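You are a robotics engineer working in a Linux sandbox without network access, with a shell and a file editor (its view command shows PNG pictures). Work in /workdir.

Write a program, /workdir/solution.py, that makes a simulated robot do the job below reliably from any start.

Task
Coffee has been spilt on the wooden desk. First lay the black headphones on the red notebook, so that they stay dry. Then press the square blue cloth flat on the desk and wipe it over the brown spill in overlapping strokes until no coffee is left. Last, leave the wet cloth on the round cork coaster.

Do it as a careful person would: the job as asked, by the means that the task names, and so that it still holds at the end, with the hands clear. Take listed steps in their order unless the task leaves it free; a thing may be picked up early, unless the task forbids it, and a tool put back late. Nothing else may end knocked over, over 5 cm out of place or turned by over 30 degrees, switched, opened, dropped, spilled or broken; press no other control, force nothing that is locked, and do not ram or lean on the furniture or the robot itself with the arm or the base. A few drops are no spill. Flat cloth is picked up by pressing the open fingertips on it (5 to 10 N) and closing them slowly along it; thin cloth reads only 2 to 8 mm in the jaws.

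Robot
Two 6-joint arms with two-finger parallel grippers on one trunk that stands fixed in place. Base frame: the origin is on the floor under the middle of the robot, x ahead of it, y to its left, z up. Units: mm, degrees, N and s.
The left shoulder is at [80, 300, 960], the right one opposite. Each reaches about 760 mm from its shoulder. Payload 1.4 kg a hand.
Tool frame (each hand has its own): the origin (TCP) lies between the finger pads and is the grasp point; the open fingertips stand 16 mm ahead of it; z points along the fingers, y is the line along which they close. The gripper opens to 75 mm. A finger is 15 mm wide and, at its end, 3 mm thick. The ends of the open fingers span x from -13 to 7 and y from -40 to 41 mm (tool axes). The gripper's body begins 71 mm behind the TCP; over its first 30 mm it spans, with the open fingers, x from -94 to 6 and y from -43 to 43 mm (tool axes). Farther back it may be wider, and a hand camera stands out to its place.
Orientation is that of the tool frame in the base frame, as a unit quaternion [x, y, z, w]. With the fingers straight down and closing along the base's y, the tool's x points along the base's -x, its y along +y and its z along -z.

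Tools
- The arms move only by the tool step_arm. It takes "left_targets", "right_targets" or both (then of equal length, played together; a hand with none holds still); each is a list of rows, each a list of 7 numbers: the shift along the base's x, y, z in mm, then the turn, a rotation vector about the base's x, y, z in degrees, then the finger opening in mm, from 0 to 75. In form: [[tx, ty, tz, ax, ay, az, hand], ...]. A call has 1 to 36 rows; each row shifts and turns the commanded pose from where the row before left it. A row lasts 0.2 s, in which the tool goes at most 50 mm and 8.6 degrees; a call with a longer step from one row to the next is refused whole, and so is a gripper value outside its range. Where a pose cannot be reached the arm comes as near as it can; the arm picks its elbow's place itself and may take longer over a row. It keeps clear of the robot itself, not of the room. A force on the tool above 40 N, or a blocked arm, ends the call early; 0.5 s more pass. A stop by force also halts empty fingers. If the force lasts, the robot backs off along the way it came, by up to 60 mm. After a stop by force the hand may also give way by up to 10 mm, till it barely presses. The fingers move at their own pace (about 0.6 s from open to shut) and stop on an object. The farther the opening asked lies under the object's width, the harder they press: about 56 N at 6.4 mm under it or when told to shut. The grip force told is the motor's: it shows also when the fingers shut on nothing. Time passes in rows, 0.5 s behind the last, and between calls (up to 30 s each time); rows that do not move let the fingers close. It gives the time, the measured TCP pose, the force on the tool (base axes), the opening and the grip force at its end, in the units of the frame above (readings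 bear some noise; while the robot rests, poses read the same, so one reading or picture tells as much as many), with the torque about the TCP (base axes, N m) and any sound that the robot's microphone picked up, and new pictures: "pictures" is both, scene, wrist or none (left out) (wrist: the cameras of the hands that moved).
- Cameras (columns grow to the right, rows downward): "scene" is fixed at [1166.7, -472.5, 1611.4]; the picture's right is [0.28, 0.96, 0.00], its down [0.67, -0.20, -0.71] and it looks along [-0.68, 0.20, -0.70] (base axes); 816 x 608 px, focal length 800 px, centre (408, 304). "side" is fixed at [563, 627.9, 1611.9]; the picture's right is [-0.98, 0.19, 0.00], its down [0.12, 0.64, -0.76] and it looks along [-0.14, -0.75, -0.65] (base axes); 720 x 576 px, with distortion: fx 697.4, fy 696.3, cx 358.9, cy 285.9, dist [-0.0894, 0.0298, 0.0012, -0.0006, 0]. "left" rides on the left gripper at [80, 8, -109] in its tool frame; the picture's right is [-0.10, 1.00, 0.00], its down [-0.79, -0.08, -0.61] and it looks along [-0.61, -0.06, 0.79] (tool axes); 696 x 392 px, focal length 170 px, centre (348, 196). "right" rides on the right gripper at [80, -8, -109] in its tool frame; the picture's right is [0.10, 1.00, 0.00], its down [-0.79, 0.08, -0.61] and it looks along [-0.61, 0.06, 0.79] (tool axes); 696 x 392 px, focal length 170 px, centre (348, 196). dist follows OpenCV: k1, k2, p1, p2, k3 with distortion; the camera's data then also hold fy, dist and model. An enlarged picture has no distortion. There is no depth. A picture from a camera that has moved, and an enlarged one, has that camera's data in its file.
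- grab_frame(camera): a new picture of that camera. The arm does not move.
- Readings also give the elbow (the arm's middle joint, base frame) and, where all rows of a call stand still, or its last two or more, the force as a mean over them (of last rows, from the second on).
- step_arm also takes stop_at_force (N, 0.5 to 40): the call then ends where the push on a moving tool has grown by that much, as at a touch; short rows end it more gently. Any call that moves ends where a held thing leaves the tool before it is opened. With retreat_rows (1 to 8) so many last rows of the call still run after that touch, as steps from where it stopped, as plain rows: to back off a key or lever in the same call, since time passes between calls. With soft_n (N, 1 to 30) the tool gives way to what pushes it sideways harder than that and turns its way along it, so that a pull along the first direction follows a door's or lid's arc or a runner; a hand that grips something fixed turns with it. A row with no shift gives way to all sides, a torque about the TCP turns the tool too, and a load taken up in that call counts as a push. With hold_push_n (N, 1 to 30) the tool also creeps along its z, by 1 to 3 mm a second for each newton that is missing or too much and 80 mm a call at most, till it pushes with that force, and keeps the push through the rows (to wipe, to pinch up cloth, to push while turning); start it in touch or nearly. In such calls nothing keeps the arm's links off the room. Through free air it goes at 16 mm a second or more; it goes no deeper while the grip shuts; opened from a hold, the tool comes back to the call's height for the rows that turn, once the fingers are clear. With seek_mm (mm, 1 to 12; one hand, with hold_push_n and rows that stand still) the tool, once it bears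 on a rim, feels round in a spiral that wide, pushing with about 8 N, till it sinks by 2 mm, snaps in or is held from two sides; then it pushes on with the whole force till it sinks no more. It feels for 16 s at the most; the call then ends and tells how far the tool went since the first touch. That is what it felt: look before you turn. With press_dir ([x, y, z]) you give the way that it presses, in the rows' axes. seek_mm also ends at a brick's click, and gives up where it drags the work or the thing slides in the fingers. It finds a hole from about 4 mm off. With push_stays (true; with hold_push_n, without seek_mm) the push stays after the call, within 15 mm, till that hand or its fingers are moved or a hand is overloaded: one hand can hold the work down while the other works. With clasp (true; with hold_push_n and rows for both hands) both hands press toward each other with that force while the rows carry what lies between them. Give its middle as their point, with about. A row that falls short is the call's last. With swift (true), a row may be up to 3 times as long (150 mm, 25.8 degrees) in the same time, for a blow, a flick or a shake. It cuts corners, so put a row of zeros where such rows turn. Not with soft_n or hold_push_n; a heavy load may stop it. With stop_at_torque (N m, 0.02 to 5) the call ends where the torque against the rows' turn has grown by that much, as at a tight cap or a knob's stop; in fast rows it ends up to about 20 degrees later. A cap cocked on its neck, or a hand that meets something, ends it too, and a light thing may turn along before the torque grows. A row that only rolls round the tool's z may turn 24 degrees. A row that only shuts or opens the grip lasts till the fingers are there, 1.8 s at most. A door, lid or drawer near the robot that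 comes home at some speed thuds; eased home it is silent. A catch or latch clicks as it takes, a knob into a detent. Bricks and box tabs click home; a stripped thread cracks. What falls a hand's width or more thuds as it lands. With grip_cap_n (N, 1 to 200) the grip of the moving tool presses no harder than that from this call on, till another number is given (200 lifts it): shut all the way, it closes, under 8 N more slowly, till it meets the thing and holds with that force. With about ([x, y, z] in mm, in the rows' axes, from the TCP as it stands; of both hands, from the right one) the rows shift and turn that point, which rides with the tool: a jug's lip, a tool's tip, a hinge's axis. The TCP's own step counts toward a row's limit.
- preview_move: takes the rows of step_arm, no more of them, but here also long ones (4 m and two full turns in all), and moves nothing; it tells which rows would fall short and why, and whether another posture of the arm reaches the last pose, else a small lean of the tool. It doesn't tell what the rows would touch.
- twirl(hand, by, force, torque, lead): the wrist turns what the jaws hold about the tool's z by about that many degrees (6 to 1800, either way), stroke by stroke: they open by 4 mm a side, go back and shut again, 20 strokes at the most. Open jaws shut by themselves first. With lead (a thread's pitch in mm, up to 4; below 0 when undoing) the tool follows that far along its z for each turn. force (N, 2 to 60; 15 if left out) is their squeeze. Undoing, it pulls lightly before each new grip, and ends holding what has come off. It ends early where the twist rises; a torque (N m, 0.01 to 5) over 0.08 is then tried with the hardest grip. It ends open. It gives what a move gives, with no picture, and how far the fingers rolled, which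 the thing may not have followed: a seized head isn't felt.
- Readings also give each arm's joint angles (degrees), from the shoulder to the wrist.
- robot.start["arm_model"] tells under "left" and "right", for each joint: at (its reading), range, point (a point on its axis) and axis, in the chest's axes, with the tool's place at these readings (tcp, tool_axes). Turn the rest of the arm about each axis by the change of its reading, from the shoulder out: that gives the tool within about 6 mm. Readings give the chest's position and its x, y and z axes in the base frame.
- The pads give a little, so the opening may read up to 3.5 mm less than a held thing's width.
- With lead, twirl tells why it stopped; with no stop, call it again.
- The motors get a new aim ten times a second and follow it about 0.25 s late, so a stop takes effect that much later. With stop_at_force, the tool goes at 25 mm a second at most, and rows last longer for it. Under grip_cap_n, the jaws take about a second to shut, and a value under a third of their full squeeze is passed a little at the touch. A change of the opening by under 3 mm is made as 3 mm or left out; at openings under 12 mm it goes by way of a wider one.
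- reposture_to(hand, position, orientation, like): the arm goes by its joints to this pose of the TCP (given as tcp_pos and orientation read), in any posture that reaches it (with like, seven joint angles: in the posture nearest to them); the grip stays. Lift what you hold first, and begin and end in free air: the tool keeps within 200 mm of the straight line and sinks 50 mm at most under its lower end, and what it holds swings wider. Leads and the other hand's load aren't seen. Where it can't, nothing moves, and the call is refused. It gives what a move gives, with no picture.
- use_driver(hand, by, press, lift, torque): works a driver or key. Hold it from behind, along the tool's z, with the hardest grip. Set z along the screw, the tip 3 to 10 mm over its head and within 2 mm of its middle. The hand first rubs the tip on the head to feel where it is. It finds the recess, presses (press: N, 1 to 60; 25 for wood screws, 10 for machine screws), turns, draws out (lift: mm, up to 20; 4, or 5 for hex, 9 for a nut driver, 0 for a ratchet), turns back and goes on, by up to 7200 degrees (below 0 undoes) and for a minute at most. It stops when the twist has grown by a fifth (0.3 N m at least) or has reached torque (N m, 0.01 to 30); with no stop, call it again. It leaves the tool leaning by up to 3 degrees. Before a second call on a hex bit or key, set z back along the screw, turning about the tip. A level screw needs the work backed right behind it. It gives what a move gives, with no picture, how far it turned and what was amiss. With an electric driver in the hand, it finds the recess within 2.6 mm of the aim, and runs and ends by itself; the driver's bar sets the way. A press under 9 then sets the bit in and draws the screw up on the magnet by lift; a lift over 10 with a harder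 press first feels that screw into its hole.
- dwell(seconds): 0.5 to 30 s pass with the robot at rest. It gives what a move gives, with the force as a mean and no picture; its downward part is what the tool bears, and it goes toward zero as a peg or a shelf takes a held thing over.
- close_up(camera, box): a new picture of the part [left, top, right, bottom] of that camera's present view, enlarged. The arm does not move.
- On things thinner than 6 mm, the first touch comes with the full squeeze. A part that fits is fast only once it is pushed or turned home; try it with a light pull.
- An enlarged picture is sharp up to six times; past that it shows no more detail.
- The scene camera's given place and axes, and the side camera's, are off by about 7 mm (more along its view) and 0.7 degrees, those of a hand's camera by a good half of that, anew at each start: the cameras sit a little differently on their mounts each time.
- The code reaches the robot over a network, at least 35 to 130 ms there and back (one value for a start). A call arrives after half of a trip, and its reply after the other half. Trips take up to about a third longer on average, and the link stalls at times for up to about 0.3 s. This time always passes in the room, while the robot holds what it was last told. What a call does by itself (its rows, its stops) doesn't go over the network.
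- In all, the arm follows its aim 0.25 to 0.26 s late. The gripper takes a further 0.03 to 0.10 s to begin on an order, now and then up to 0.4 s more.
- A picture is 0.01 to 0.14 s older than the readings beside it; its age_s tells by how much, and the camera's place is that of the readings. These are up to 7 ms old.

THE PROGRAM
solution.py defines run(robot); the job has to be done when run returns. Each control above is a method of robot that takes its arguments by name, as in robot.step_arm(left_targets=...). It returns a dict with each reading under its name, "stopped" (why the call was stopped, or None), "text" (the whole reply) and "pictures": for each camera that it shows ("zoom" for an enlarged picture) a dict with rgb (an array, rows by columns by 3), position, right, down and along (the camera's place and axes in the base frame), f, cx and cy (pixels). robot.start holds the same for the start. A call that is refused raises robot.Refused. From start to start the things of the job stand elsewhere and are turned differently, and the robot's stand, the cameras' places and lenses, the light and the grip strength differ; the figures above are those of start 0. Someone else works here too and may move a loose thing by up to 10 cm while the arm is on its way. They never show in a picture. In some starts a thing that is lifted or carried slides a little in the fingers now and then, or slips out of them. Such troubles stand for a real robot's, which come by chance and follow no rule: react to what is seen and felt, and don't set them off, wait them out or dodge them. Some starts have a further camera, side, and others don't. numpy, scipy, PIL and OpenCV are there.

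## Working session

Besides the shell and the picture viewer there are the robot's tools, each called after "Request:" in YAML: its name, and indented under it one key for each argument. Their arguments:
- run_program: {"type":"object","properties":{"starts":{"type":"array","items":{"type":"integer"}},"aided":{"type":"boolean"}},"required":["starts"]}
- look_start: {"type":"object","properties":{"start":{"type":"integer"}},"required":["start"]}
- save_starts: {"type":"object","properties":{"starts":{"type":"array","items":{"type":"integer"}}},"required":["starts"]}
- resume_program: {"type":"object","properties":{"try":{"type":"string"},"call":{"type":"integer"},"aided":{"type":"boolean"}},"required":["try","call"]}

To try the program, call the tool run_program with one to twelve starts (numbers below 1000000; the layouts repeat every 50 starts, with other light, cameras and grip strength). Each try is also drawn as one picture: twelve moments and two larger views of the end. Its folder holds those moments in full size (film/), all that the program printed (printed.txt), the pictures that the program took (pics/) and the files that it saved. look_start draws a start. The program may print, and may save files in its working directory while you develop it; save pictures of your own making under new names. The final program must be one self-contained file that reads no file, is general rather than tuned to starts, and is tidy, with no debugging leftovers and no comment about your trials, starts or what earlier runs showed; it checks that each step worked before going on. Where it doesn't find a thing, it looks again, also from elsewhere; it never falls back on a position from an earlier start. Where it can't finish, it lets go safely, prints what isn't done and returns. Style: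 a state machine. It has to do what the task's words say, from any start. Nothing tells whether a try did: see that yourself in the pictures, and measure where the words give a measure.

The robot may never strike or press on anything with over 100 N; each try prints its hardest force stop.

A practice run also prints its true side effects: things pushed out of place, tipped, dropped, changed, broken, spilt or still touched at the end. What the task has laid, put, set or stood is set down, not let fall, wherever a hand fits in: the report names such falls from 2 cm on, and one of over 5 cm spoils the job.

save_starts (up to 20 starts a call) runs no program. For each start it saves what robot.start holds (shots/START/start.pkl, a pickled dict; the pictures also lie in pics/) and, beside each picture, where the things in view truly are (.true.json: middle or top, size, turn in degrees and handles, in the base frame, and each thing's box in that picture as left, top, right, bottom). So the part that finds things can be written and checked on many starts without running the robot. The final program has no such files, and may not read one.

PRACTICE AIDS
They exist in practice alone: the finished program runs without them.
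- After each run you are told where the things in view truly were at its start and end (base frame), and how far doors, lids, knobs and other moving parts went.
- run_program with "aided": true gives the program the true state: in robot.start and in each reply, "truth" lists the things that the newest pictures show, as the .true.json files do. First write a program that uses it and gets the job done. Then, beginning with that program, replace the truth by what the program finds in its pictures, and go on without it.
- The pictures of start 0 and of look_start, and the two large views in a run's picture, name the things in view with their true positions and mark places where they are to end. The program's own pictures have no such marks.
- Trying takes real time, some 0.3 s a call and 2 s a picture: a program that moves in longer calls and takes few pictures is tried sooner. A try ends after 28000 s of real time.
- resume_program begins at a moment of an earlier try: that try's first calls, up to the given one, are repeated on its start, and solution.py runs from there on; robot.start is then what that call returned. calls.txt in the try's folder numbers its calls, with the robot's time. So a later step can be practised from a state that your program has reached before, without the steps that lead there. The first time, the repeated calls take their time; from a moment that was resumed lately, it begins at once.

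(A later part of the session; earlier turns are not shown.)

```bash
cd /workdir; grep -c "STOP" runs/025_*/log.txt; for s in 7035 35; do echo == $s; awk '/STATE grasp_head/{p=1} /STATE lay_head/{p=0} p' runs/025_start$s/log.txt | grep -v "grab_frame\|OTHER\|TEXT" | cut -c1-200 | head -24; done
```

```text
runs/025_start135/log.txt:0
runs/025_start35/log.txt:2
runs/025_start53/log.txt:0
runs/025_start7035/log.txt:1
runs/025_start82/log.txt:0
runs/025_start85/log.txt:0
== 7035
STATE grasp_headphones
    7 t=12.1 n=14 d=[279, 126, -121] o=58 -> [652, -335, 935] yaw=-93 lean=[24.8, -1.1] F=[-10, 1, -2] gap=58.9  
      fix [-0.6, 0.7, 1.8, 11.6, 5.2, 2.3] (112, 135)
      find_headphones: [789.0, -340.5] h=-4 s=0.62
      find_headphones: [791.5, -342.0] h=-4 s=0.69
    9 t=14.1 n=4 d=[25, -4, -40] o=58 -> [674, -333, 899] yaw=-94 lean=[29.1, -2.1] F=[-8, 1, 1] gap=58.9  
   10 t=14.9 n=1 d=[-3, -1, -7] o=58 -> [673, -333, 891] yaw=-94 lean=[28.8, -1.5] F=[-5, 2, 1] gap=58.9  
      fix [-0.8, 0.8, 2.0, 11.6, 7.3, 1.1] (68, 78)
      find_headphones: [789.0, -340.5] h=-4 s=0.54
      find_headphones: [793.0, -340.5] h=0 s=0.64
   12 t=17.8 n=9 d=[20, -4, -37] o=58 -> [692, -334, 855] yaw=-94 lean=[28.3, -1.5] F=[-10, 2, 1] gap=58.9 [16] 
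   13 t=20.5 n=12 d=[0, 0, 0] o=0 -> [692, -333, 850] yaw=-94 lean=[27.8, -1.1] F=[2, 0, 2] gap=20.5  STOP stopped in row 8 (right hand): the held thing left the tool; the commanded pose is now the me
      TRUE headphones [774.0, -361.0, 869.0] yaw=-97.0 tilt=4 z=[820.0, 918.0]
   14 t=21.5 n=1 d=[0, 0, 0] o=24 -> [692, -333, 851] yaw=-94 lean=[27.9, -1.1] F=[0, 1, -1] gap=24.3  
      TRUE headphones [776.0, -361.0, 862.0] yaw=-97.0 tilt=1 z=[818.0, 906.0]
   15 t=23.3 n=6 d=[0, 0, 35] o=45 -> [691, -333, 878] yaw=-94 lean=[27.3, -1.1] F=[0, 1, -1] gap=45.4  
      TRUE headphones [777.0, -361.0, 862.0] yaw=-97.0 tilt=3 z=[814.0, 910.0]
   16 t=25.3 n=7 d=[-42, 2, 77] o=45 -> [653, -331, 956] yaw=-94 lean=[27.6, -1.2] F=[6, 0, 1] gap=45.4  
STATE check_headphones
      fix [-0.7, 0.7, 2.0, 11.4, 7.8, 0.8] (123, 141)
      find_notebook: [739.5, -119.0] h=4 s=0.91
      find_headphones: [796.0, -356.0] h=-8 s=0.60
      find_headphones: [799.0, -357.0] h=-6 s=0.68
STATE grasp_headphones
== 35
STATE grasp_headphones
    7 t=13.0 n=14 d=[272, 132, -109] o=58 -> [633, -353, 933] yaw=-95 lean=[25.9, -1.7] F=[-10, 0, -2] gap=59.0  
      fix [-0.6, 1.2, 1.7, -6.8, -16.0, -9.8] (127, 139)
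      find_headphones: [768.0, -359.0] h=-4 s=0.62
      find_headphones: [771.0, -362.5] h=-8 s=0.70
    9 t=15.3 n=4 d=[24, 2, -40] o=58 -> [654, -348, 897] yaw=-98 lean=[29.2, -2.4] F=[6, -2, 2] gap=59.0  
      fix [-0.8, 1.2, 1.7, -5.9, -16.1, -10.6] (68, 71)
      find_headphones: [768.5, -357.0] h=-2 s=0.56
      find_headphones: [771.5, -360.5] h=-4 s=0.66
   11 t=18.4 n=10 d=[19, 0, -43] o=58 -> [667, -349, 852] yaw=-98 lean=[27.7, -2.3] F=[4, -1, 0] gap=59.0 [16] STOP stopped in row 10 (right hand): the force on the tool changed by as much as was aske
   12 t=20.2 n=6 d=[0, 0, 35] o=58 -> [666, -347, 882] yaw=-98 lean=[27.1, -2.3] F=[-5, 1, -2] gap=59.0  
   13 t=22.1 n=7 d=[-39, 3, 73] o=58 -> [630, -343, 957] yaw=-98 lean=[27.4, -2.3] F=[14, -2, 2] gap=59.0  
STATE check_headphones
      fix [-0.8, 1.2, 1.8, -5.9, -14.5, -11.4] (127, 145)
      find_notebook: [718.0, -147.5] h=6 s=0.59
      find_headphones: [769.0, -355.0] h=0 s=0.66
      find_headphones: [770.5, -357.5] h=0 s=0.75
STATE grasp_headphones
   16 t=26.6 n=14 d=[-172, 9, 13] o=58 -> [458, -334, 974] yaw=-5 lean=[3.9, 0.9] F=[1, -1, -1] gap=59.0  
   17 t=30.0 n=14 d=[170, -20, -42] o=58 -> [627, -352, 944] yaw=90 lean=[27.3, -1.0] F=[-7, 1, -2] gap=59.0  
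      fix [-1.0, 1.0, 2.0, 4.0, -13.5, -4.0] (158, 169)
      find_headphones: [768.0, -360.5] h=-4 s=0.70
      find_headphones: [769.5, -357.5] h=0 s=0.78
   19 t=32.0 n=4 d=[14, -5, -58] o=58 -> [649, -354, 891] yaw=90 lean=[25.7, -1.9] F=[-5, 0, 0] gap=59.0  
```

```bash
cd /workdir; for s in 135 35; do echo == $s; grep "find_coaster\|find_notebook" runs/025_start$s/log.txt | head -2; awk '/STATE put_cloth/{p=1} p' runs/025_start$s/log.txt | grep -v "grab_frame\|OTHER\|TEXT\|headph\|noteb" | cut -c1-150 | tail -n +12 | head -34; done
```

```text
== 135
      find_notebook: [724.5, -140.0] h=4 s=0.90
      find_coaster: [378.0, -310.0] h=0 s=1.08
      TRUE cleaning cloth [491.0, 142.0, 825.0] z=842.0 open=0.63
   69 t=140.3 n=10 d=[-30, 0, 167] o=0 -> [447, 121, 945] yaw=46 lean=[23.5, 28.6] F=[8, 7, 1] gap=2.3  
      TRUE cleaning cloth [445.0, 122.0, 885.0] z=945.0 open=0.21
   70 t=141.7 n=4 d=[19, 19, 60] o=0 -> [466, 141, 1019] yaw=47 lean=[29.3, 32.3] F=[4, 4, 3] gap=2.3  
      TRUE cleaning cloth [467.0, 148.0, 957.0] z=1022.0 open=0.2
   71 t=146.0 n=19 d=[-84, -321, -14] o=0 -> [383, -176, 998] yaw=20 lean=[6.3, 0.6] F=[6, 3, 2] gap=2.3  
      TRUE cleaning cloth [367.0, -177.0, 946.0] z=1008.0 open=0.18
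      TRUE cleaning cloth [367.0, -174.0, 946.0] z=1008.0 open=0.18
      fix [-0.9, -0.2, 1.3, 4.5, -4.8, -5.6] (163, 191)
      TRUE cleaning cloth [367.0, -176.0, 946.0] z=1008.0 open=0.18
      find_coaster: [380.0, -304.0] h=0 s=1.14
   74 t=149.7 n=12 d=[-1, -136, 8] o=0 -> [381, -306, 1005] yaw=-0 lean=[6.2, -0.4] F=[1, 0, 0] gap=2.3  
      TRUE cleaning cloth [364.0, -309.0, 954.0] z=1017.0 open=0.18
      TRUE cleaning cloth [364.0, -307.0, 954.0] z=1017.0 open=0.18
      fix [-0.3, 0.1, 1.4, 4.4, -4.9, -2.8] (196, 199)
      TRUE cleaning cloth [363.0, -310.0, 954.0] z=1017.0 open=0.18
      find_coaster: [380.0, -310.0] h=0 s=0.90
STATE coil_cloth
   77 t=153.1 n=11 d=[0, -4, -3] o=0 -> [381, -311, 1006] yaw=-72 lean=[3.1, -0.7] F=[4, 0, 2] gap=2.3  
      TRUE cleaning cloth [366.0, -296.0, 952.0] z=1014.0 open=0.17
   78 t=155.1 n=7 d=[-1, 1, -39] o=0 -> [377, -311, 971] yaw=-33 lean=[0.2, 0.1] F=[-5, 0, 0] gap=2.3  
      TRUE cleaning cloth [359.0, -306.0, 918.0] z=981.0 open=0.17
   79 t=157.3 n=8 d=[3, 1, -42] o=0 -> [383, -311, 930] yaw=8 lean=[0.2, 0.1] F=[2, -1, 3] gap=2.3  
      TRUE cleaning cloth [366.0, -316.0, 878.0] z=940.0 open=0.17
   80 t=159.3 n=7 d=[-3, 1, -40] o=0 -> [378, -309, 884] yaw=48 lean=[-1.0, -0.6] F=[7, 0, 0] gap=2.3  
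      TRUE cleaning cloth [361.0, -319.0, 848.0] z=898.0 open=0.2
   81 t=161.1 n=6 d=[2, -1, -32] o=0 -> [380, -311, 852] yaw=88 lean=[-0.2, 0.3] F=[1, 0, 1] gap=2.3  
      TRUE cleaning cloth [365.0, -321.0, 839.0] z=871.0 open=0.2
   82 t=166.7 n=1 d=[0, 0, 0] o=24 -> [380, -311, 852] yaw=89 lean=[-0.1, 0.4] F=[2, 0, 0] gap=24.3  
      TRUE cleaning cloth [359.0, -321.0, 839.0] z=872.0 open=0.2
   83 t=168.5 n=6 d=[0, 0, 35] o=45 -> [378, -310, 882] yaw=89 lean=[-1.0, 0.3] F=[1, 0, -1] gap=45.2  
      TRUE cleaning cloth [356.0, -321.0, 840.0] z=875.0 open=0.21
   84 t=170.3 n=6 d=[1, 0, 73] o=45 -> [381, -310, 956] yaw=89 lean=[-1.0, 0.3] F=[-1, 0, -2] gap=45.2  
STATE check_all
== 35
      find_notebook: [713.5, -148.0] h=4 s=0.90
      find_coaster: [374.0, -320.0] h=0 s=1.18
   75 t=144.4 n=12 d=[0, 0, 0] o=0 -> [457, 124, 832] yaw=88 lean=[2.9, 35.5] F=[-1, -2, 10] gap=2.3 [7.0] 
      TRUE cleaning cloth [463.0, 137.0, 825.0] z=844.0 open=0.68
   76 t=147.0 n=10 d=[-30, 0, 173] o=0 -> [417, 106, 948] yaw=48 lean=[21.1, 26.6] F=[4, 4, 0] gap=2.3  
      TRUE cleaning cloth [424.0, 128.0, 896.0] z=956.0 open=0.23
   77 t=148.4 n=4 d=[10, 17, 57] o=0 -> [425, 123, 1018] yaw=49 lean=[25.2, 29.9] F=[-6, -9, -5] gap=2.3  
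      TRUE cleaning cloth [433.0, 148.0, 967.0] z=1028.0 open=0.24
   78 t=152.6 n=18 d=[-51, -311, -13] o=0 -> [377, -186, 1000] yaw=20 lean=[9.4, 1.3] F=[1, 0, 0] gap=2.3  
      TRUE cleaning cloth [371.0, -170.0, 953.0] z=1020.0 open=0.2
      TRUE cleaning cloth [371.0, -168.0, 953.0] z=1020.0 open=0.19
      fix [-1.5, -0.2, 1.9, -1.5, -24.0, -9.3] (158, 176)
      find_coaster: [376.0, -316.0] h=0 s=1.13
   81 t=155.9 n=11 d=[3, -131, 5] o=0 -> [375, -317, 1005] yaw=-3 lean=[6.5, -0.5] F=[-2, 1, -2] gap=2.3  
      TRUE cleaning cloth [371.0, -298.0, 959.0] z=1026.0 open=0.19
      TRUE cleaning cloth [370.0, -297.0, 959.0] z=1026.0 open=0.19
      fix [-0.6, 0.3, 2.2, -2.5, -23.1, -7.7] (182, 183)
      TRUE cleaning cloth [369.0, -298.0, 959.0] z=1026.0 open=0.19
      find_coaster: [374.0, -322.0] h=0 s=1.40
STATE coil_cloth
   84 t=159.3 n=11 d=[0, -6, -1] o=0 -> [376, -322, 1005] yaw=-74 lean=[2.9, -1.0] F=[4, 0, 2] gap=2.3  
      TRUE cleaning cloth [372.0, -293.0, 958.0] z=1025.0 open=0.17
   85 t=161.4 n=7 d=[-2, 0, -38] o=0 -> [372, -324, 973] yaw=-35 lean=[0.4, -0.0] F=[-2, 1, 0] gap=2.3  
      TRUE cleaning cloth [365.0, -301.0, 926.0] z=994.0 open=0.17
   86 t=163.5 n=8 d=[2, 2, -44] o=0 -> [374, -321, 929] yaw=6 lean=[-0.1, -0.1] F=[0, -2, 2] gap=2.3  
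      TRUE cleaning cloth [370.0, -306.0, 883.0] z=951.0 open=0.17
   87 t=165.5 n=7 d=[0, -1, -39] o=0 -> [375, -321, 887] yaw=46 lean=[-0.9, -0.3] F=[1, -1, 1] gap=2.3  
      TRUE cleaning cloth [368.0, -314.0, 853.0] z=910.0 open=0.21
   88 t=167.4 n=6 d=[-1, -1, -35] o=0 -> [373, -324, 850] yaw=86 lean=[-0.8, -0.3] F=[6, 1, -1] gap=2.3  
      TRUE cleaning cloth [367.0, -318.0, 840.0] z=879.0 open=0.22
   89 t=173.4 n=1 d=[0, 0, 0] o=24 -> [373, -324, 849] yaw=86 lean=[-0.9, -0.4] F=[0, 0, 0] gap=24.4  
      TRUE cleaning cloth [367.0, -319.0, 840.0] z=881.0 open=0.21
   90 t=175.2 n=6 d=[0, 0, 35] o=45 -> [370, -323, 881] yaw=86 lean=[-1.2, -0.4] F=[0, -1, -2] gap=44.7  
      TRUE cleaning cloth [366.0, -320.0, 840.0] z=882.0 open=0.21
   91 t=176.9 n=6 d=[2, 1, 74] o=45 -> [374, -321, 954] yaw=87 lean=[-1.4, -0.4] F=[-1, 0, -2] gap=44.7  
STATE check_all
```

```bash
cd /workdir; cat build.sh; cat src/e_job.py
```

```text
#!/bin/bash
cd /workdir/src
if [ "$1" = final ]; then cat [a-y]_*.py | grep -v '# DEBUG$' > ../solution.py; else cat [a-z]_*.py > ../solution.py; fi
python -m py_compile ../solution.py && echo built $1


# ---------------------------------------------------------------- the job

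class Unfinished(Exception):
    """The job cannot be taken further."""


LEFT_WAY = (np.array([290.0, 310.0, 995.0]), np.array([180.0, 490.0, 995.0]))
RIGHT_REST = (np.array([190.0, -490.0, 1000.0]), fingers_down(0))
LOOKOUTS = (
    (np.array([360.0, -460.0, 1050.0]), fingers_down(0, 16, 0)),
    (np.array([440.0, -110.0, 1005.0]), fingers_down(-60, 9, 25)),
    (np.array([330.0, 0.0, 1030.0]), fingers_down(45, 18, 45)),
    (np.array([500.0, -460.0, 1000.0]), fingers_down(70, 12, -20)),
)
SIDES = (90, -90)
BAND_OPENING = 58.0
BAND_GRIP_HEIGHT = 29.0
CARRY_LIFT = 20.0 * UP
CLOTH_OPENING = 50.0
SAG = 0.045
LAY_PUSH = 3.0
PINCH_PUSH = 7.0
WIPE_PUSH = 4.5
TOUCH = DESK + FINGERTIP + 2
HANGING = DESK + 185.0
MOST_VISITS = 6
MOST_WIPES = 4
GOALS = {"headphones": "the headphones are not on the notebook",
         "coffee": "the coffee is not wiped up",
         "cloth": "the cloth is not on the coaster"}


@dataclass
class Grip:
    """A pose of the hand at the crown of the headphones' band."""
    position: np.ndarray
    tool: np.ndarray
    tilt: float
    side: float
    heading: float

    def hover(self):
        return self.position - 90 * self.tool[:, 2]


class Job:
    """A state machine: each state is a method that does one step and returns the next state."""

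    def __init__(self, robot):
        self.robot = robot
        self.arm, self.other = Arm(robot, "right"), Arm(robot, "left")
        self.grain = self.headphones = self.notebook = self.cloth = self.coaster = None
        self.spill = self.coffee = self.grip = None
        self.wipes = 0
        self.to_do = set(GOALS)

    def run(self):
        state, visits = self.survey, {}
        try:
            while state:
                visits[state] = visits.get(state, 0) + 1
                if visits[state] > MOST_VISITS:
                    raise Unfinished(f"the step '{state.__name__}' keeps failing")
                try:
                    state = state()
                except (Blocked, self.robot.Refused) as trouble:
                    print(f"{state.__name__}: {trouble}")
                    state = self.recover
        except Unfinished as reason:
            print(f"Giving up: {reason}.")
            self.withdraw()
        undone = "; ".join(words for goal, words in GOALS.items() if goal in self.to_do)
        print(f"Not done: {undone}." if undone else "The job is done.")

    def note(self, goal, reached):
        (self.to_do.discard if reached else self.to_do.add)(goal)

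    # -- looking

    def scene(self):
        return View(self.robot.grab_frame(camera="scene")["pictures"]["scene"])

    def look(self):
        """A picture from the wrist, placed in the desk frame; it also brings the arm's fix up to date."""
        arm = self.arm
        view = View(self.robot.grab_frame(camera=arm.hand)["pictures"][arm.hand])
        view.hide_gripper(arm.read_tcp, arm.read_tool, arm.gap)
        for guess in (arm.fix, np.zeros(6)):
            fix = self.grain.locate(view, arm.read_tcp, guess)
            if fix is not None:
                arm.fix = fix
                break
        return view.corrected(arm.fix, arm.read_tcp)

    def seek(self, name, finder, views):
        """Finds a thing in the views at hand, or else from one lookout after another."""
        found = finder(views)
        for position, tool in LOOKOUTS:
            if not found and distance(position, self.arm.tcp) > 50:
                self.arm.travel(position, tool, opening=75.0)
                found = finder([self.scene(), self.look()])
        if not found:
            raise Unfinished(f"the {name} cannot be seen")
        return found

    def floor_under(self, place):
        outside = cv2.pointPolygonTest(self.notebook.points.astype(np.float32), tuple(map(float, place)), False) < 0
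        return DESK if outside else NOTEBOOK_TOP

    def spot_headphones(self, views, near=None):
        found = find_headphones(views, DESK + 6, near)
        return found and (find_headphones(views, self.floor_under(found.centre), found.centre) or found)

    def sight_headphones(self, views):
        """Finds the headphones from afar; their heading is unsure from there, so they are taken to face outward."""
        centre = self.seek("headphones", self.spot_headphones, views).centre
        return Found(centre, self.arm.outward(centre))

    # -- states: getting ready

    def survey(self):
        for place in LEFT_WAY:
            self.other.move(place, within=80.0)
        self.arm.go(*RIGHT_REST, within=40.0)
        self.grain = Grain(self.scene())
        self.arm.go(*LOOKOUTS[0], within=40.0)
        views = [self.grain.view, self.look()]
        self.notebook = self.seek("notebook", find_notebook, views)
        self.spill = self.seek("coffee", find_spill, views)
        self.coffee = self.spill.points
        self.cloth = self.seek("cloth", find_cloth, views)
        self.coaster = self.seek("coaster", find_coaster, views)
        self.headphones = self.sight_headphones(views)
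        return self.grasp_headphones

    def recover(self):
        self.let_go()
        if self.headphones is None:
            return self.survey
        return self.check_headphones if "headphones" in self.to_do else self.check_all

    def release(self):
        """Opens the fingers and lifts the hand; held headphones first sink slowly in a weakening grip."""
        arm, squeezes = self.arm, (10, 7, 5) if self.holds_band() else ()
        for squeeze in squeezes:
            arm.set_fingers(0.0, 2, squeeze)
        if arm.opening < 24:
            arm.set_fingers(24.0, 1, min(squeezes, default=200))
        lift = np.clip(DESK + 75 - arm.tcp[2], 0, 35)
        arm.play(arm.rows(lift * UP, opening=max(arm.opening, 45.0), count=6), grip_cap_n=200)
        arm.rise(DESK + 135, pace=13.0)

    def let_go(self):
        """Sets down whatever the fingers hold and releases it."""
        arm = self.arm
        if self.holds_cloth() and arm.tcp[2] > DESK + 32:
            arm.move(at_height(arm.tcp, DESK + 32), within=40.0, pace=8.0, stop_at_force=12)
        self.release()

    def withdraw(self):
        try:
            self.let_go()
            self.arm.travel(*RIGHT_REST, within=60.0)
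        except (Blocked, self.robot.Refused) as trouble:
            print(f"The hand could not be drawn back: {trouble}")

    # -- states: the headphones

    def band_grip(self, centre, heading, side, floor):
        """The most upright grip on the band of headphones that lie so, or None if it is out of reach."""
        crown = at_height(centre + turned(CROWN, heading), floor + BAND_GRIP_HEIGHT)
        yaw, outward = wrapped(heading + side), self.arm.outward(crown)
        tilt = self.arm.least_tilt([crown + 5 * UP, crown + 35 * UP], yaw, outward)
        if tilt is None:
            return None
        return Grip(crown + 0.15 * tilt * UP, fingers_down(yaw, tilt, outward), tilt, side, heading)

    def laying_grip(self, side):
        """The grip that has the headphones on the middle of the notebook, little tilted and little turned."""
        outward = self.arm.outward(self.notebook.centre)
        grips = [self.band_grip(self.notebook.centre, outward + turn, side, NOTEBOOK_TOP)
                 for turn in (-30, -20, -10, 0, 10, 20)]
        return min(filter(None, grips), default=None,
                   key=lambda grip: grip.tilt + 0.25 * abs(wrapped(grip.heading - self.headphones.heading)))

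    def picking_grip(self, sides):
        found = self.headphones
        grips = filter(None, (self.band_grip(found.centre, found.heading, side, self.floor_under(found.centre))
                              for side in sides))
        if len(sides) == 1:
            return next(grips, None)
        pairs = [(pick, lay) for pick in grips if (lay := self.laying_grip(pick.side))]
        return min(pairs, key=lambda pair: pair[0].tilt + 1.5 * pair[1].tilt, default=[None])[0]

    def grasp_headphones(self):
        arm, grip = self.arm, self.picking_grip(SIDES)
        for _ in range(4):
            if grip is None:
                raise Unfinished("the headphones or the notebook are out of reach")
            arm.travel(grip.hover(), grip.tool, opening=BAND_OPENING)
            found = self.spot_headphones([self.look()])
            self.headphones = found or self.sight_headphones([self.scene()])
            if found and self.headphones_lie_well():
                return self.check_headphones
            grip = self.picking_grip((grip.side if found else -grip.side,)) or self.picking_grip(SIDES)
            if found and grip and np.linalg.norm(grip.hover() - arm.tcp) < 45:
                break
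        else:
            return self.check_headphones
        arm.go(grip.position - 45 * grip.tool[:, 2], grip.tool, within=7.0, pace=15.0)
        again = self.spot_headphones([self.look()], self.headphones.centre)
        if again and distance(again.centre, self.headphones.centre) > 18:
            arm.rise(DESK + 120)
            return self.check_headphones
        if arm.move(grip.position, grip.tool, within=5.0, pace=5.0, stop_at_force=16):
            arm.set_fingers(0.0, 12)
            if self.holds_band():
                self.grip = grip
                return self.lay_headphones
        self.let_go()
        return self.check_headphones

    def holds_band(self):
        return self.arm.opening == 0 and 4.0 < self.arm.gap < 20.0

    def held_offset(self, views):
        """How far the middle of the held headphones lies from where a grip square on the crown would have it."""
        arm, yaw = self.arm, yaw_of(self.arm.tool)
        heading = yaw - self.grip.side
        expected = arm.tcp[:2] - turned(CROWN, heading)
        level = np.r_[rotation_vector(fingers_down(yaw) @ arm.tool.T), 0, 0, DESK + BAND_GRIP_HEIGHT - arm.tcp[2]]
        found = find_headphones([view.corrected(level, arm.tcp) for view in views], DESK, expected)
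        if found and abs(wrapped(found.heading - heading)) < 35 and distance(found.centre, expected) < 45:
            return found.centre - expected
        return np.zeros(2)

    def lay_headphones(self):
        arm, grip = self.arm, self.laying_grip(self.grip.side)
        if grip is None:
            raise Blocked("the notebook is out of reach")
        lifted = at_height(self.grip.position, grip.position[2]) + CARRY_LIFT
        carried = arm.move(lifted, self.grip.tool, within=9.0, pace=8.0)
        for _ in range(4):
            carried = carried and arm.move(grip.position + CARRY_LIFT, grip.tool, within=9.0, pace=16.0)
            if not (carried and self.holds_band()):
                return self.recover
            views = [self.look(), self.scene()]
            self.notebook = find_notebook(views, self.notebook) or self.notebook
            aim = self.notebook.centre - self.held_offset(views)
            grip = self.band_grip(aim, grip.heading, grip.side, NOTEBOOK_TOP) or self.laying_grip(grip.side)
            if grip is None:
                raise Blocked("the notebook is out of reach")
            if distance(grip.position, arm.tcp) < 25:
                break
        arm.move(grip.position + 6 * UP, grip.tool, within=7.0, pace=5.0)
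        arm.play(arm.rows(count=12), hold_push_n=LAY_PUSH, **arm.PRESS)
        self.release()
        return self.check_headphones

    def headphones_lie_well(self):
        """Their middle is near the notebook's and both cups stand on the cover; once wiping began, roughly so."""
        found, outline = self.headphones, self.notebook.points.astype(np.float32)
        slack = 15.0 if self.wipes else 0.0
        feet = [found.centre + turned(middle, found.heading) for middle, _ in CUPS]
        return distance(found.centre, self.notebook.centre) < 32 + slack and \
            all(cv2.pointPolygonTest(outline, tuple(map(float, foot)), True) > 3 - slack for foot in feet)

    def check_headphones(self):
        views = [self.look(), self.scene()]
        self.notebook = find_notebook(views, self.notebook) or self.seek("notebook", find_notebook, views)
        found = self.spot_headphones(views[:1])
        self.headphones = found or self.sight_headphones(views)
        self.note("headphones", found and self.headphones_lie_well())
        if "headphones" in self.to_do:
            return self.grasp_headphones
        return self.check_all if self.wipes else self.take_cloth_to_wipe

    # -- states: the cloth

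    def pinch_pose(self, place):
        """An orientation for pinching in which both fingertips are equally high once the tilted hand is pressed."""
        reach = [at_height(place, TOUCH - 20), at_height(place, TOUCH + 30)]
        outward = self.arm.outward(place)
        choices = [(tilt + 0.2 * abs(yaw - outward - 40), yaw, tilt) for yaw in outward + np.array([0, 20, 40, 60])
                   if (tilt := self.arm.least_tilt(reach, yaw, yaw)) is not None]
        if not choices:
            raise Unfinished("the cloth is out of reach")
        _, yaw, tilt = min(choices)
        return leaned(fingers_down(yaw, tilt, yaw), SAG * tilt, yaw + 90)

    def pinch_place(self, offset):
        """The place near this offset from the cloth's middle where both open fingers come down on cloth."""
        grid, points = Grid.around(self.cloth.centre, 210.0, 3.0), self.cloth.points
        covered = np.zeros(grid.x.shape, np.uint8)
        cells = np.clip(np.round((points - grid.low) / grid.step).astype(int), 0, len(covered) - 1)
        covered[tuple(cells.T)] = 1
        depth = cv2.distanceTransform(grid.morph(covered, cv2.MORPH_CLOSE, 6).astype(np.uint8), cv2.DIST_L2, 3) * 3
        return grid.peak(5 * np.minimum(depth, 48) - grid.distance_from(self.cloth.centre + offset))[0]

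    def pinch_cloth(self, offset):
        """Presses the open fingertips on the cloth and closes them along it; True if they hold it."""
        arm = self.arm
        place = self.pinch_place(offset)
        for _ in range(4):
            tool = self.pinch_pose(place)
            arm.travel(at_height(place, TOUCH) - 110 * tool[:, 2], tool, opening=CLOTH_OPENING)
            self.cloth = self.seek("cloth", find_cloth, [self.look(), self.scene()])
            place = self.pinch_place(offset)
            if distance(place, arm.tcp + 110 * tool[:, 2]) < 35:
                break
        else:
            return False
        tool = self.pinch_pose(place)
        arm.go(at_height(place, TOUCH + 35), tool, within=7.0, pace=20.0)
        self.look()
        arm.move(at_height(place, TOUCH + 4), tool, within=6.0, pace=8.0)
        arm.play(arm.rows(count=6), hold_push_n=PINCH_PUSH, **arm.PRESS)
        arm.set_fingers(0.0, 12, hold_push_n=PINCH_PUSH, **arm.PRESS)
        if self.holds_cloth():
            return True
        self.let_go()
        return False

    def holds_cloth(self):
        return self.arm.opening == 0 and self.arm.gap > 0.8

    def carry_cloth(self, place, height=HANGING, twist=0.0, **options):
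        arm, position = self.arm, at_height(place, height)
        tool = arm.eased(position, fingers_down(arm.outward(place) + twist))
        return arm.move(position, tool, **options) and self.holds_cloth()

    def take_cloth_to_wipe(self):
        """Pinches the cloth; unless it lies on the spill's left, where it can be slid, it is lifted there."""
        if not self.pinch_cloth(np.array([35.0, -25.0])):
            return self.take_cloth_to_wipe
        if self.arm.tcp[1] < self.spill.centre[1] - 70:
            start = self.spill.centre + [-40, 110]
            way = ((self.arm.tcp, HANGING), (start, HANGING), (start, TOUCH + 8))
            if not all(self.carry_cloth(place, height, within=15.0, pace=14.0) for place, height in way):
                return self.recover
        return self.wipe

    def kept_clear(self, place):
        """The place, moved toward the robot till the fingers there are clear of notebook and headphones."""
        outline = self.notebook.points.astype(np.float32)
        band = self.headphones.centre + turned(BAND_CENTRE, self.headphones.heading)
        x, y = map(float, place)
        while cv2.pointPolygonTest(outline, (x, y), True) > -38 or distance((x, y), band) < BAND_RADIUS + 48:
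            x -= 2.0
        return np.array([x, y])

    @staticmethod
    def lanes_over(points):
        """The x of overlapping strokes that cover the points."""
        low, high = np.percentile(points[:, 0], [1, 99])
        middle, count = (low + high) / 2, max(2, int(np.ceil((high - low - 27) / 28)) + 1)
        return list(np.linspace(min(low + 12, middle - 12), max(high - 15, middle + 12), count))

    def wiping_pose(self, places, yaw):
        """The most upright orientation in which the pressed hand reaches the places; a leaning hand digs in."""
        outward = self.arm.outward(np.mean(places, 0))
        tilt = self.arm.least_tilt([at_height(place, TOUCH - 20) for place in places], yaw, outward, least=6)
        if tilt is None:
            raise Unfinished("the coffee is out of reach")
        return fingers_down(yaw, tilt, outward)

    def wipe(self):
        """Three passes of strokes along y; then the cloth is slid aside and left, to bare the desk for a look."""
        arm = self.arm
        self.wipes += 1
        lanes = self.lanes_over(self.coffee) + self.lanes_over(self.spill.points)[::-1] + self.lanes_over(self.coffee)
        stained = np.r_[self.coffee, self.spill.points][:, 1]
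        ends = (stained.min() - 10, stained.max() + 18)
        aside = self.spill.centre + [-15, 205]
        outward = arm.outward(self.spill.centre)
        yaw = np.clip(yaw_of(arm.tool), outward + 20, outward + 70)
        way = [(lanes[0], ends[1] + 50)] + [(lane, ends[number % 2]) for number, lane in enumerate(lanes)]
        tool = self.wiping_pose([way[0], (max(lanes), ends[0] - 25), (max(lanes), ends[1] + 25)], yaw)
        strokes = [(end, tool) for end in way] + [(aside, self.wiping_pose([aside + [0, 20]], yaw))]
        rubber = Rubber(arm, self.kept_clear)
        for number, stroke in enumerate(strokes):
            if not (rubber.rub_to(*stroke, slanting=number == 0) and self.holds_cloth()):
                break
            if number == 0:
                self.look()
        self.let_go()
        return self.check_desk

    def inspect_desk(self):
        """Looks down on the place of the spill, from farther back if it is hidden, and notes the coffee left."""
        for offset, yaw in (((10, 0), 20), ((-40, -30), -20)):
            self.arm.travel(at_height(self.spill.centre + offset, DESK + 150), fingers_down(yaw), opening=75.0)
            views = [self.look(), self.scene()]
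            traces = find_traces(views, self.spill)
            if traces.score > 0.9:
                break
        self.coffee = traces.points if self.wipes and traces.score > 0.9 else self.spill.points
        self.note("coffee", self.coffee is None)
        return views

    def check_desk(self):
        views = self.inspect_desk()
        self.cloth = self.seek("cloth", find_cloth, views)
        if "coffee" in self.to_do and self.wipes < MOST_WIPES:
            return self.take_cloth_to_wipe
        self.coaster = find_coaster(views) or self.coaster
        return self.put_cloth_away

    def put_cloth_away(self):
        arm = self.arm
        if not self.pinch_cloth(np.zeros(2)):
            return self.put_cloth_away
        lane = min(self.spill.centre[0] - 50, arm.tcp[0])
        way = [(arm.tcp[0] - 30, arm.tcp[1]), (min(lane, self.coaster.centre[0]), self.coaster.centre[1] + 130)]
        if distance(arm.tcp, self.coaster.centre) < 150:
            way = [arm.tcp]
        if not all(self.carry_cloth(place, within=25.0, pace=18.0) for place in way):
            return self.recover
        for _ in range(4):
            self.coaster = find_coaster([self.look(), self.scene()]) or self.coaster
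            if distance(arm.tcp, self.coaster.centre) < 15:
                break
            if not self.carry_cloth(self.coaster.centre, within=8.0, pace=12.0):
                return self.recover
        return self.coil_cloth

    def coil_cloth(self):
        """Lowers the hanging cloth while turning it, so that it winds up in a small heap on the coaster."""
        heights = np.linspace(HANGING, COASTER_TOP + FINGERTIP + 10, 5)
        for height, twist in zip(heights, np.linspace(-70, 90, 5)):
            if not self.carry_cloth(self.coaster.centre, height, twist, within=12.0, pace=6.0):
                return self.recover
        self.release()
        return self.check_all

    def check_all(self):
        near = [self.look(), self.scene()]
        views = self.inspect_desk()
        self.cloth = find_cloth(near, DESK + 18) or self.seek("cloth", find_cloth, views)
        bare = find_coaster(near + views)
        if bare and bare.score > 0.85 and distance(bare.centre, self.cloth.centre) > COASTER_RADIUS:
            self.coaster = bare
        self.note("cloth", distance(self.cloth.centre, self.coaster.centre) < 36)
        self.notebook = find_notebook(views, self.notebook) or self.notebook
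        self.headphones = self.spot_headphones(views, self.notebook.centre) or self.headphones
        self.note("headphones", self.headphones_lie_well())
        if "headphones" in self.to_do:
            return self.grasp_headphones
        if "coffee" in self.to_do and self.wipes < MOST_WIPES:
            return self.take_cloth_to_wipe
        if "cloth" in self.to_do:
            return self.put_cloth_away
        self.arm.travel(*RIGHT_REST, within=60.0)
        return None


class Rubber:
    """Slides the pressed cloth over the desk, making up for how far friction bends the soft arm."""
    LAG = 18.0

    def __init__(self, arm, kept_clear):
        self.arm, self.kept_clear = arm, kept_clear
        self.aim, self.tool, self.drift = arm.tcp[:2], arm.tool, 12.0

    def rub_to(self, end, tool, slanting):
        """One stroke along y in the end's lane, or slanting into it; False if it was stopped."""
        arm, start, shifts = self.arm, self.arm.tcp[:2], []
        turn, self.tool = rotation_vector(tool @ self.tool.T), tool
        lag = np.sign(end[1] - start[1]) * self.LAG
        for part in np.linspace(0, 1, int(abs(end[1] - start[1]) / 10) + 2)[1:]:
            lane = start[0] + (end[0] - start[0]) * (part if slanting else min(1.0, 4 * part))
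            place = self.kept_clear((lane, start[1] + (end[1] - start[1]) * part))
            aim = place + [-self.drift, lag * min(1.0, 4 * part)]
            shifts.append(aim - self.aim)
            self.aim = aim
        rows = [row for shift in shifts for row in arm.rows([*shift, 0], turn / len(shifts), pace=16.0)]
        done = arm.play(rows, hold_push_n=WIPE_PUSH, **arm.PRESS)
        self.drift += 0.6 * (np.clip(arm.tcp[0] - self.aim[0], -15, 50) - self.drift)
        return done and not arm.fell_short


def run(robot):
    Job(robot).run()
```

```bash
cd /workdir; cat src/a_head.py src/d_arm.py
```

```text
"""Lay the headphones on the notebook, wipe up the coffee, leave the cloth on the coaster.

All places are in the desk frame: the base frame as the fixed scene camera sees it. Each picture of the
wrist camera is matched to the wood grain in the scene camera's picture, which tells where the hand truly is.
Units are mm, degrees and N.
"""
import copy
from dataclasses import dataclass

import cv2
import numpy as np
from scipy.optimize import least_squares

DESK = 820.0
UP = np.array([0.0, 0.0, 1.0])
FINGERTIP = 16.0

NOTEBOOK_SIZE = (210.0, 155.0)
NOTEBOOK_TOP = DESK + 13.0
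COASTER_RADIUS = 50.0
COASTER_TOP = DESK + 6.0

# The headphones, measured from their middle, with x pointing from the band to the cups.
BAND_CENTRE = np.array([-24.0, 0.0])
BAND_RADIUS = 74.0
BAND_HEIGHT = 34.0
CROWN = BAND_CENTRE - [BAND_RADIUS, 0.0]
CUP_HEIGHT = 60.0
CUPS = ((np.array([42.0, 42.0]), (36.0, 15.0)), (np.array([57.0, -10.0]), (36.0, 15.0)))


# ---------------------------------------------------------------- geometry

def rotation(vector):
    return cv2.Rodrigues(np.radians(np.asarray(vector, float)))[0]


def rotation_vector(matrix):
    return np.degrees(cv2.Rodrigues(matrix)[0].ravel())


def from_quaternion(quaternion):
    x, y, z, w = np.asarray(quaternion, float) / np.linalg.norm(quaternion)
    cross = np.array([[0, -z, y], [z, 0, -x], [-y, x, 0]])
    return np.eye(3) + 2 * w * cross + 2 * cross @ cross


def direction(angle):
    return np.array([np.cos(np.radians(angle)), np.sin(np.radians(angle))])


def bearing(vector):
    return float(np.degrees(np.arctan2(vector[1], vector[0])))


def turned(points, angle):
    c, s = direction(angle)
    return np.asarray(points, float) @ np.array([[c, s], [-s, c]])


def wrapped(angle):
    return (angle + 180.0) % 360.0 - 180.0


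def distance(a, b):
    return float(np.linalg.norm(np.asarray(a, float)[:2] - np.asarray(b, float)[:2]))


def at_height(point, z):
    return np.array([point[0], point[1], z], float)


def leaned(tool, tilt, toward):
    """The tool orientation with the fingertips tilted toward a bearing."""
    c, s = direction(toward)
    return rotation([s * tilt, -c * tilt, 0]) @ tool


def fingers_down(yaw, tilt=0.0, toward=0.0):
    return leaned(rotation([0, 0, yaw]) @ np.diag([-1.0, 1.0, -1.0]), tilt, toward)


def yaw_of(tool):
    return bearing(-tool[:, 0])


class Grid:
    """A raster on the desk: rows run along x, columns along y."""

    def __init__(self, low, high, step):
        self.low, self.step = np.array(low[:2], float), step
        self.x, self.y = np.meshgrid(np.arange(low[0], high[0], step), np.arange(low[1], high[1], step),
                                     indexing="ij")

    @classmethod
    def around(cls, centre, half, step):
        centre = np.asarray(centre[:2], float)
        return cls(centre - half, centre + half + step / 2, step)

    def points(self, z):
        return np.stack([self.x, self.y, np.full_like(self.x, z)], -1)

    def places(self, mask):
        return np.stack([self.x[mask], self.y[mask]], -1)

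    def peak(self, values):
        index = np.unravel_index(np.argmax(values), values.shape)
        return self.low + self.step * np.array(index), float(values[index])

    def distance_from(self, point):
        return np.hypot(self.x - point[0], self.y - point[1])

    def blur(self, values, size):
        return cv2.GaussianBlur(np.asarray(values, np.float32), (0, 0), size / self.step)

    def mean_over(self, values, mask, size):
        return self.blur(values * mask, size) / (self.blur(mask, size) + 1e-4)

    def morph(self, mask, operation, radius):
        size = 2 * int(round(radius / self.step)) + 1
        disc = cv2.getStructuringElement(cv2.MORPH_ELLIPSE, (size, size))
        return cv2.morphologyEx(mask.astype(np.uint8), operation, disc) > 0

    def blobs(self, mask, least_area):
        count, labels, stats, _ = cv2.connectedComponentsWithStats(mask.astype(np.uint8))
        areas = stats[:, cv2.CC_STAT_AREA] * self.step ** 2
        return [labels == i for i in sorted(range(1, count), key=lambda i: -areas[i]) if areas[i] >= least_area]


WORK_AREA = ((170.0, -790.0), (870.0, 370.0))


# ---------------------------------------------------------------- pictures

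@dataclass
class Tones:
    """A picture laid on a level plane, as log ratios to the colour of the wood."""
    light: np.ndarray
    red: np.ndarray
    yellow: np.ndarray
    seen: np.ndarray

    @property
    def wood(self):
        return self.seen & (self.light > -0.75) & (np.abs(self.red - self.yellow) < 0.17) & \
            (np.abs(self.red + self.yellow + 0.05) < 0.4)

    @property
    def notebook(self):
        return self.seen & (self.red - self.yellow > 0.3) & (self.red > 0.0) & (self.yellow < -0.1)

    @property
    def cloth(self):
        return self.seen & (self.red < -0.38) & (self.red + self.yellow < -0.85) & (self.light > -1.5)

    @property
    def coffee(self):
        return self.seen & (self.light < -0.5) & (self.red > 0.12) & (self.yellow > -0.05)

    @property
    def black(self):
        """From 0 to 1: how dark and colourless a place is."""
        return self.seen * np.clip((-self.red - self.yellow - 0.08) / 0.35, 0, 1) * \
            np.clip((-self.light - 0.25) / 0.4, 0, 1) * (self.red < 0.03) * ~self.cloth


class View:
    """One picture with its camera."""

    def __init__(self, picture):
        self.rgb = np.ascontiguousarray(picture["rgb"])
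        self.origin = np.array(picture["position"], float)
        self.axes = np.array([picture["right"], picture["down"], picture["along"]], float)
        self.focal = float(picture["f"])
        self.centre = np.array([picture["cx"], picture["cy"]], float)
        self.clear = np.full(self.rgb.shape[:2], 255, np.uint8)
        self.wood_colour = self._wood_colour()

    def _rays(self, stride):
        v, u = np.mgrid[:self.rgb.shape[0]:stride, :self.rgb.shape[1]:stride]
        return np.stack([u - self.centre[0], v - self.centre[1], np.full(u.shape, self.focal)], -1) @ self.axes

    def _wood_colour(self):
        rays = self._rays(4)
        hits = self.origin + rays * ((DESK - self.origin[2]) / np.minimum(rays[..., 2:], -1e-3))
        colour = np.log(self.rgb[::4, ::4] + 4.0)
        red, yellow = colour[..., 0] - colour[..., 1], colour[..., 1] - colour[..., 2]
        warm = (red > 0.05) & (yellow > 0.17) & (yellow > 0.55 * red) & (colour[..., 1] > 3.7)
        on_desk = warm & np.all((hits[..., :2] > WORK_AREA[0]) & (hits[..., :2] < WORK_AREA[1]), -1)
        for mask in (on_desk, warm):
            if mask.sum() > 50:
                return np.median(colour[mask], 0)
        return np.median(colour.reshape(-1, 3), 0)

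    def hide_gripper(self, tcp, tool, opening):
        rays = self._rays(1) @ tool
        self.clear[-rays[..., 0] > 1.45 * rays[..., 2]] = 0
        for side in (-1, 1):
            inner = opening / 2
            finger = np.array([[9, inner - 7, 24], [9, inner + 10, 24], [12, inner + 31, -66], [12, inner - 6, -72],
                               [-45, inner - 7, -60]]) * [1, side, 1]
            outline = cv2.convexHull(self.project(tcp + finger @ tool.T).astype(np.int32))
            cv2.fillConvexPoly(self.clear, outline, 0)
        return self

    def corrected(self, fix, pivot):
        """The same picture with its camera turned about the pivot by fix[:3] and shifted by fix[3:]."""
        view, turn = copy.copy(self), rotation(fix[:3])
        view.origin = pivot + turn @ (self.origin - pivot) + fix[3:]
        view.axes = self.axes @ turn.T
        return view

    def project(self, points):
        local = (np.asarray(points, float) - self.origin) @ self.axes.T
        pixels = self.centre + self.focal * local[..., :2] / np.maximum(local[..., 2:], 1e-3)
        return np.clip(pixels, -1e4, 1e4).astype(np.float32)

    def tones(self, grid, z=DESK):
        pixels = self.project(grid.points(z)) - 0.5
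        colour = cv2.remap(self.rgb, pixels, None, cv2.INTER_LINEAR)
        seen = cv2.remap(self.clear, pixels, None, cv2.INTER_LINEAR) == 255
        ratio = (np.log(colour + 4.0) - self.wood_colour).astype(np.float32)
        return Tones(ratio.mean(2), ratio[..., 0] - ratio[..., 1], ratio[..., 1] - ratio[..., 2], seen)

    def footprint(self, grid):
        """About how many mm of the desk one pixel covers, at each place."""
        offset = grid.points(DESK) - self.origin
        depth = np.maximum(offset @ self.axes[2], 1.0)
        return depth / self.focal * np.sqrt(depth / (self.origin[2] - DESK))


# ---------------------------------------------------------------- the arm

class Blocked(Exception):
    """A move did not get where it should."""


class Chain:
    """The arm's joints, to tell beforehand which poses lie well within reach."""
    ELBOW, LEAST_BEND, MARGIN = 2, 40.0, 7.0

    def __init__(self, start, hand):
        model, chest = start["arm_model"][hand], np.array(start["chest axes"]).T
        real = [i for i, axis in enumerate(model["axis"]) if np.linalg.norm(axis) > 0]
        self.rest = np.array(model["at"])[real]
        self.limits = np.array(model["range"])[real] + [self.MARGIN, -self.MARGIN]
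        self.limits[self.ELBOW, 0] = self.LEAST_BEND
        self.points = np.array(model["point"])[real] @ chest.T + start["chest position"]
        self.axes = np.array(model["axis"])[real] @ chest.T
        self.axes /= np.linalg.norm(self.axes, axis=1, keepdims=True)
        self.tcp = chest @ model["tcp"] + start["chest position"]
        left, _, right = np.linalg.svd(chest @ np.array(model["tool_axes"]).T)
        self.tool = left @ right
        self.shoulder = self.points[0, :2]

    def _forward(self, joints):
        turn, shift, points, axes = np.eye(3), np.zeros(3), [], []
        for point, axis, angle in zip(self.points, self.axes, joints - self.rest):
            points.append(turn @ point + shift)
            axes.append(turn @ axis)
            own = rotation(axis * angle)
            turn, shift = turn @ own, shift + turn @ (point - own @ point)
        return turn @ self.tcp + shift, turn @ self.tool, np.array(points), np.array(axes)

    def reaches(self, position, tool):
        joints = self.rest.copy()
        for _ in range(40):
            tcp, now, points, axes = self._forward(joints)
            error = np.r_[position - tcp, 200 * np.radians(rotation_vector(tool @ now.T))]
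            if np.linalg.norm(error) < 1.0:
                return True
            slope = np.vstack([np.cross(axes, tcp - points).T, 200 * axes.T])
            step = np.degrees(np.linalg.solve(slope.T @ slope + 100 * np.eye(6), slope.T @ error))
            moved = np.clip(joints + step * min(1.0, 25 / np.abs(step).max()), *self.limits.T)
            if np.abs(moved - joints).max() < 0.02:
                break
            joints = moved
        return False


class Arm:
    """One arm, moved in the desk frame; fix is the turn and shift from its readings to that frame."""
    PRESS = {"press_dir": [0, 0, -1]}

    def __init__(self, robot, hand):
        self.robot, self.hand = robot, hand
        self.chain = Chain(robot.start, hand)
        self.reply = robot.start
        self.fix = np.zeros(6)
        self.opening = 75.0

    @property
    def read_tcp(self):
        return np.array(self.reply[f"{self.hand}_tcp_pos"], float)

    @property
    def read_tool(self):
        return from_quaternion(self.reply[f"{self.hand}_orientation"])

    @property
    def gap(self):
        return float(self.reply[f"{self.hand}_finger_gap"])

    @property
    def tcp(self):
        return self.read_tcp + self.fix[3:]

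    @property
    def tool(self):
        return rotation(self.fix[:3]) @ self.read_tool

    @property
    def fell_short(self):
        return "out of reach" in self.reply["text"]

    def outward(self, place):
        return bearing(np.asarray(place[:2]) - self.chain.shoulder)

    def reaches(self, position, tool):
        return self.chain.reaches(position - self.fix[3:], rotation(-self.fix[:3]) @ tool)

    def least_tilt(self, places, yaw, toward, least=0):
        """The least tilt of the fingers with which all the places are reached, or None."""
        return next((tilt for tilt in range(least, 55, 3)
                     if all(self.reaches(place, fingers_down(yaw, tilt, toward)) for place in places)), None)

    def eased(self, position, tool):
        """The orientation with the fingers tilted outward as far as reaching the position needs."""
        leaning = (leaned(tool, tilt, self.outward(position)) for tilt in range(0, 55, 3))
        return next((lean for lean in leaning if self.reaches(position, lean)), tool)

    def rows(self, shift=(0, 0, 0), turn=(0, 0, 0), opening=None, pace=35.0, count=1):
        """Even rows for a shift and a turn, while the opening goes evenly to the one given."""
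        count = max(count, int(np.ceil(max(np.linalg.norm(shift) / pace, np.linalg.norm(turn) / 7.0))))
        openings = np.linspace(self.opening, self.opening if opening is None else opening, count + 1)[1:]
        self.opening = float(openings[-1])
        return [[float(v) for v in (*np.divide(shift, count), *np.divide(turn, count), width)] for width in openings]

    def play(self, rows, **options):
        """Runs the rows; False if something stopped them."""
        for first in range(0, len(rows), 36):
            self.reply = self.robot.step_arm(**{f"{self.hand}_targets": rows[first:first + 36]}, pictures="none",
                                             **options)
            if self.reply["stopped"]:
                return False
            if self.fell_short:
                break
        return True

    def move(self, position, tool=None, within=15.0, **options):
        """A straight move through free air, repeated till the soft arm is there; False if it was stopped."""
        tool = self.tool if tool is None else tool
        shape = {name: options.pop(name) for name in ("opening", "pace") if name in options}
        for _ in range(4):
            if not self.play(self.rows(position - self.tcp, rotation_vector(tool @ self.tool.T), **shape), **options):
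                return False
            miss = np.linalg.norm(position - self.tcp) + np.linalg.norm(rotation_vector(tool @ self.tool.T))
            if miss < within:
                return True
        if miss > within + 15:
            raise Blocked("the arm fell short of its aim")
        return True

    def go(self, position, tool=None, **options):
        if not self.move(np.asarray(position, float), tool, **options):
            raise Blocked(self.reply["stopped"])

    def rise(self, height, **options):
        """Draws the fingers back along themselves till they are at this height."""
        along = self.tool[:, 2]
        if self.tcp[2] < height - 10:
            position = self.tcp + along * (height - self.tcp[2]) / min(along[2], -0.7)
            self.go(position, self.eased(position, self.tool), within=25.0, **options)

    def travel(self, position, tool, **options):
        """Goes over everything on the desk; a wide turn of the wrist is made close to the robot."""
        if distance(position, self.tcp) > 110:
            self.rise(DESK + 115)
        yaws = [yaw_of(matrix) for matrix in (self.tool, tool)]
        if abs(yaws[0] - yaws[1]) > 100:
            between = at_height(self.chain.shoulder + 400 * direction(self.outward((position + self.tcp) / 2)),
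                                DESK + 150)
            self.go(between, self.eased(between, fingers_down(np.mean(yaws))), within=40.0)
        self.go(position, self.eased(position, tool), **options)

    def set_fingers(self, opening, count, squeeze=200, **options):
        return self.play(self.rows(opening=opening, count=count), grip_cap_n=squeeze, **options)
```

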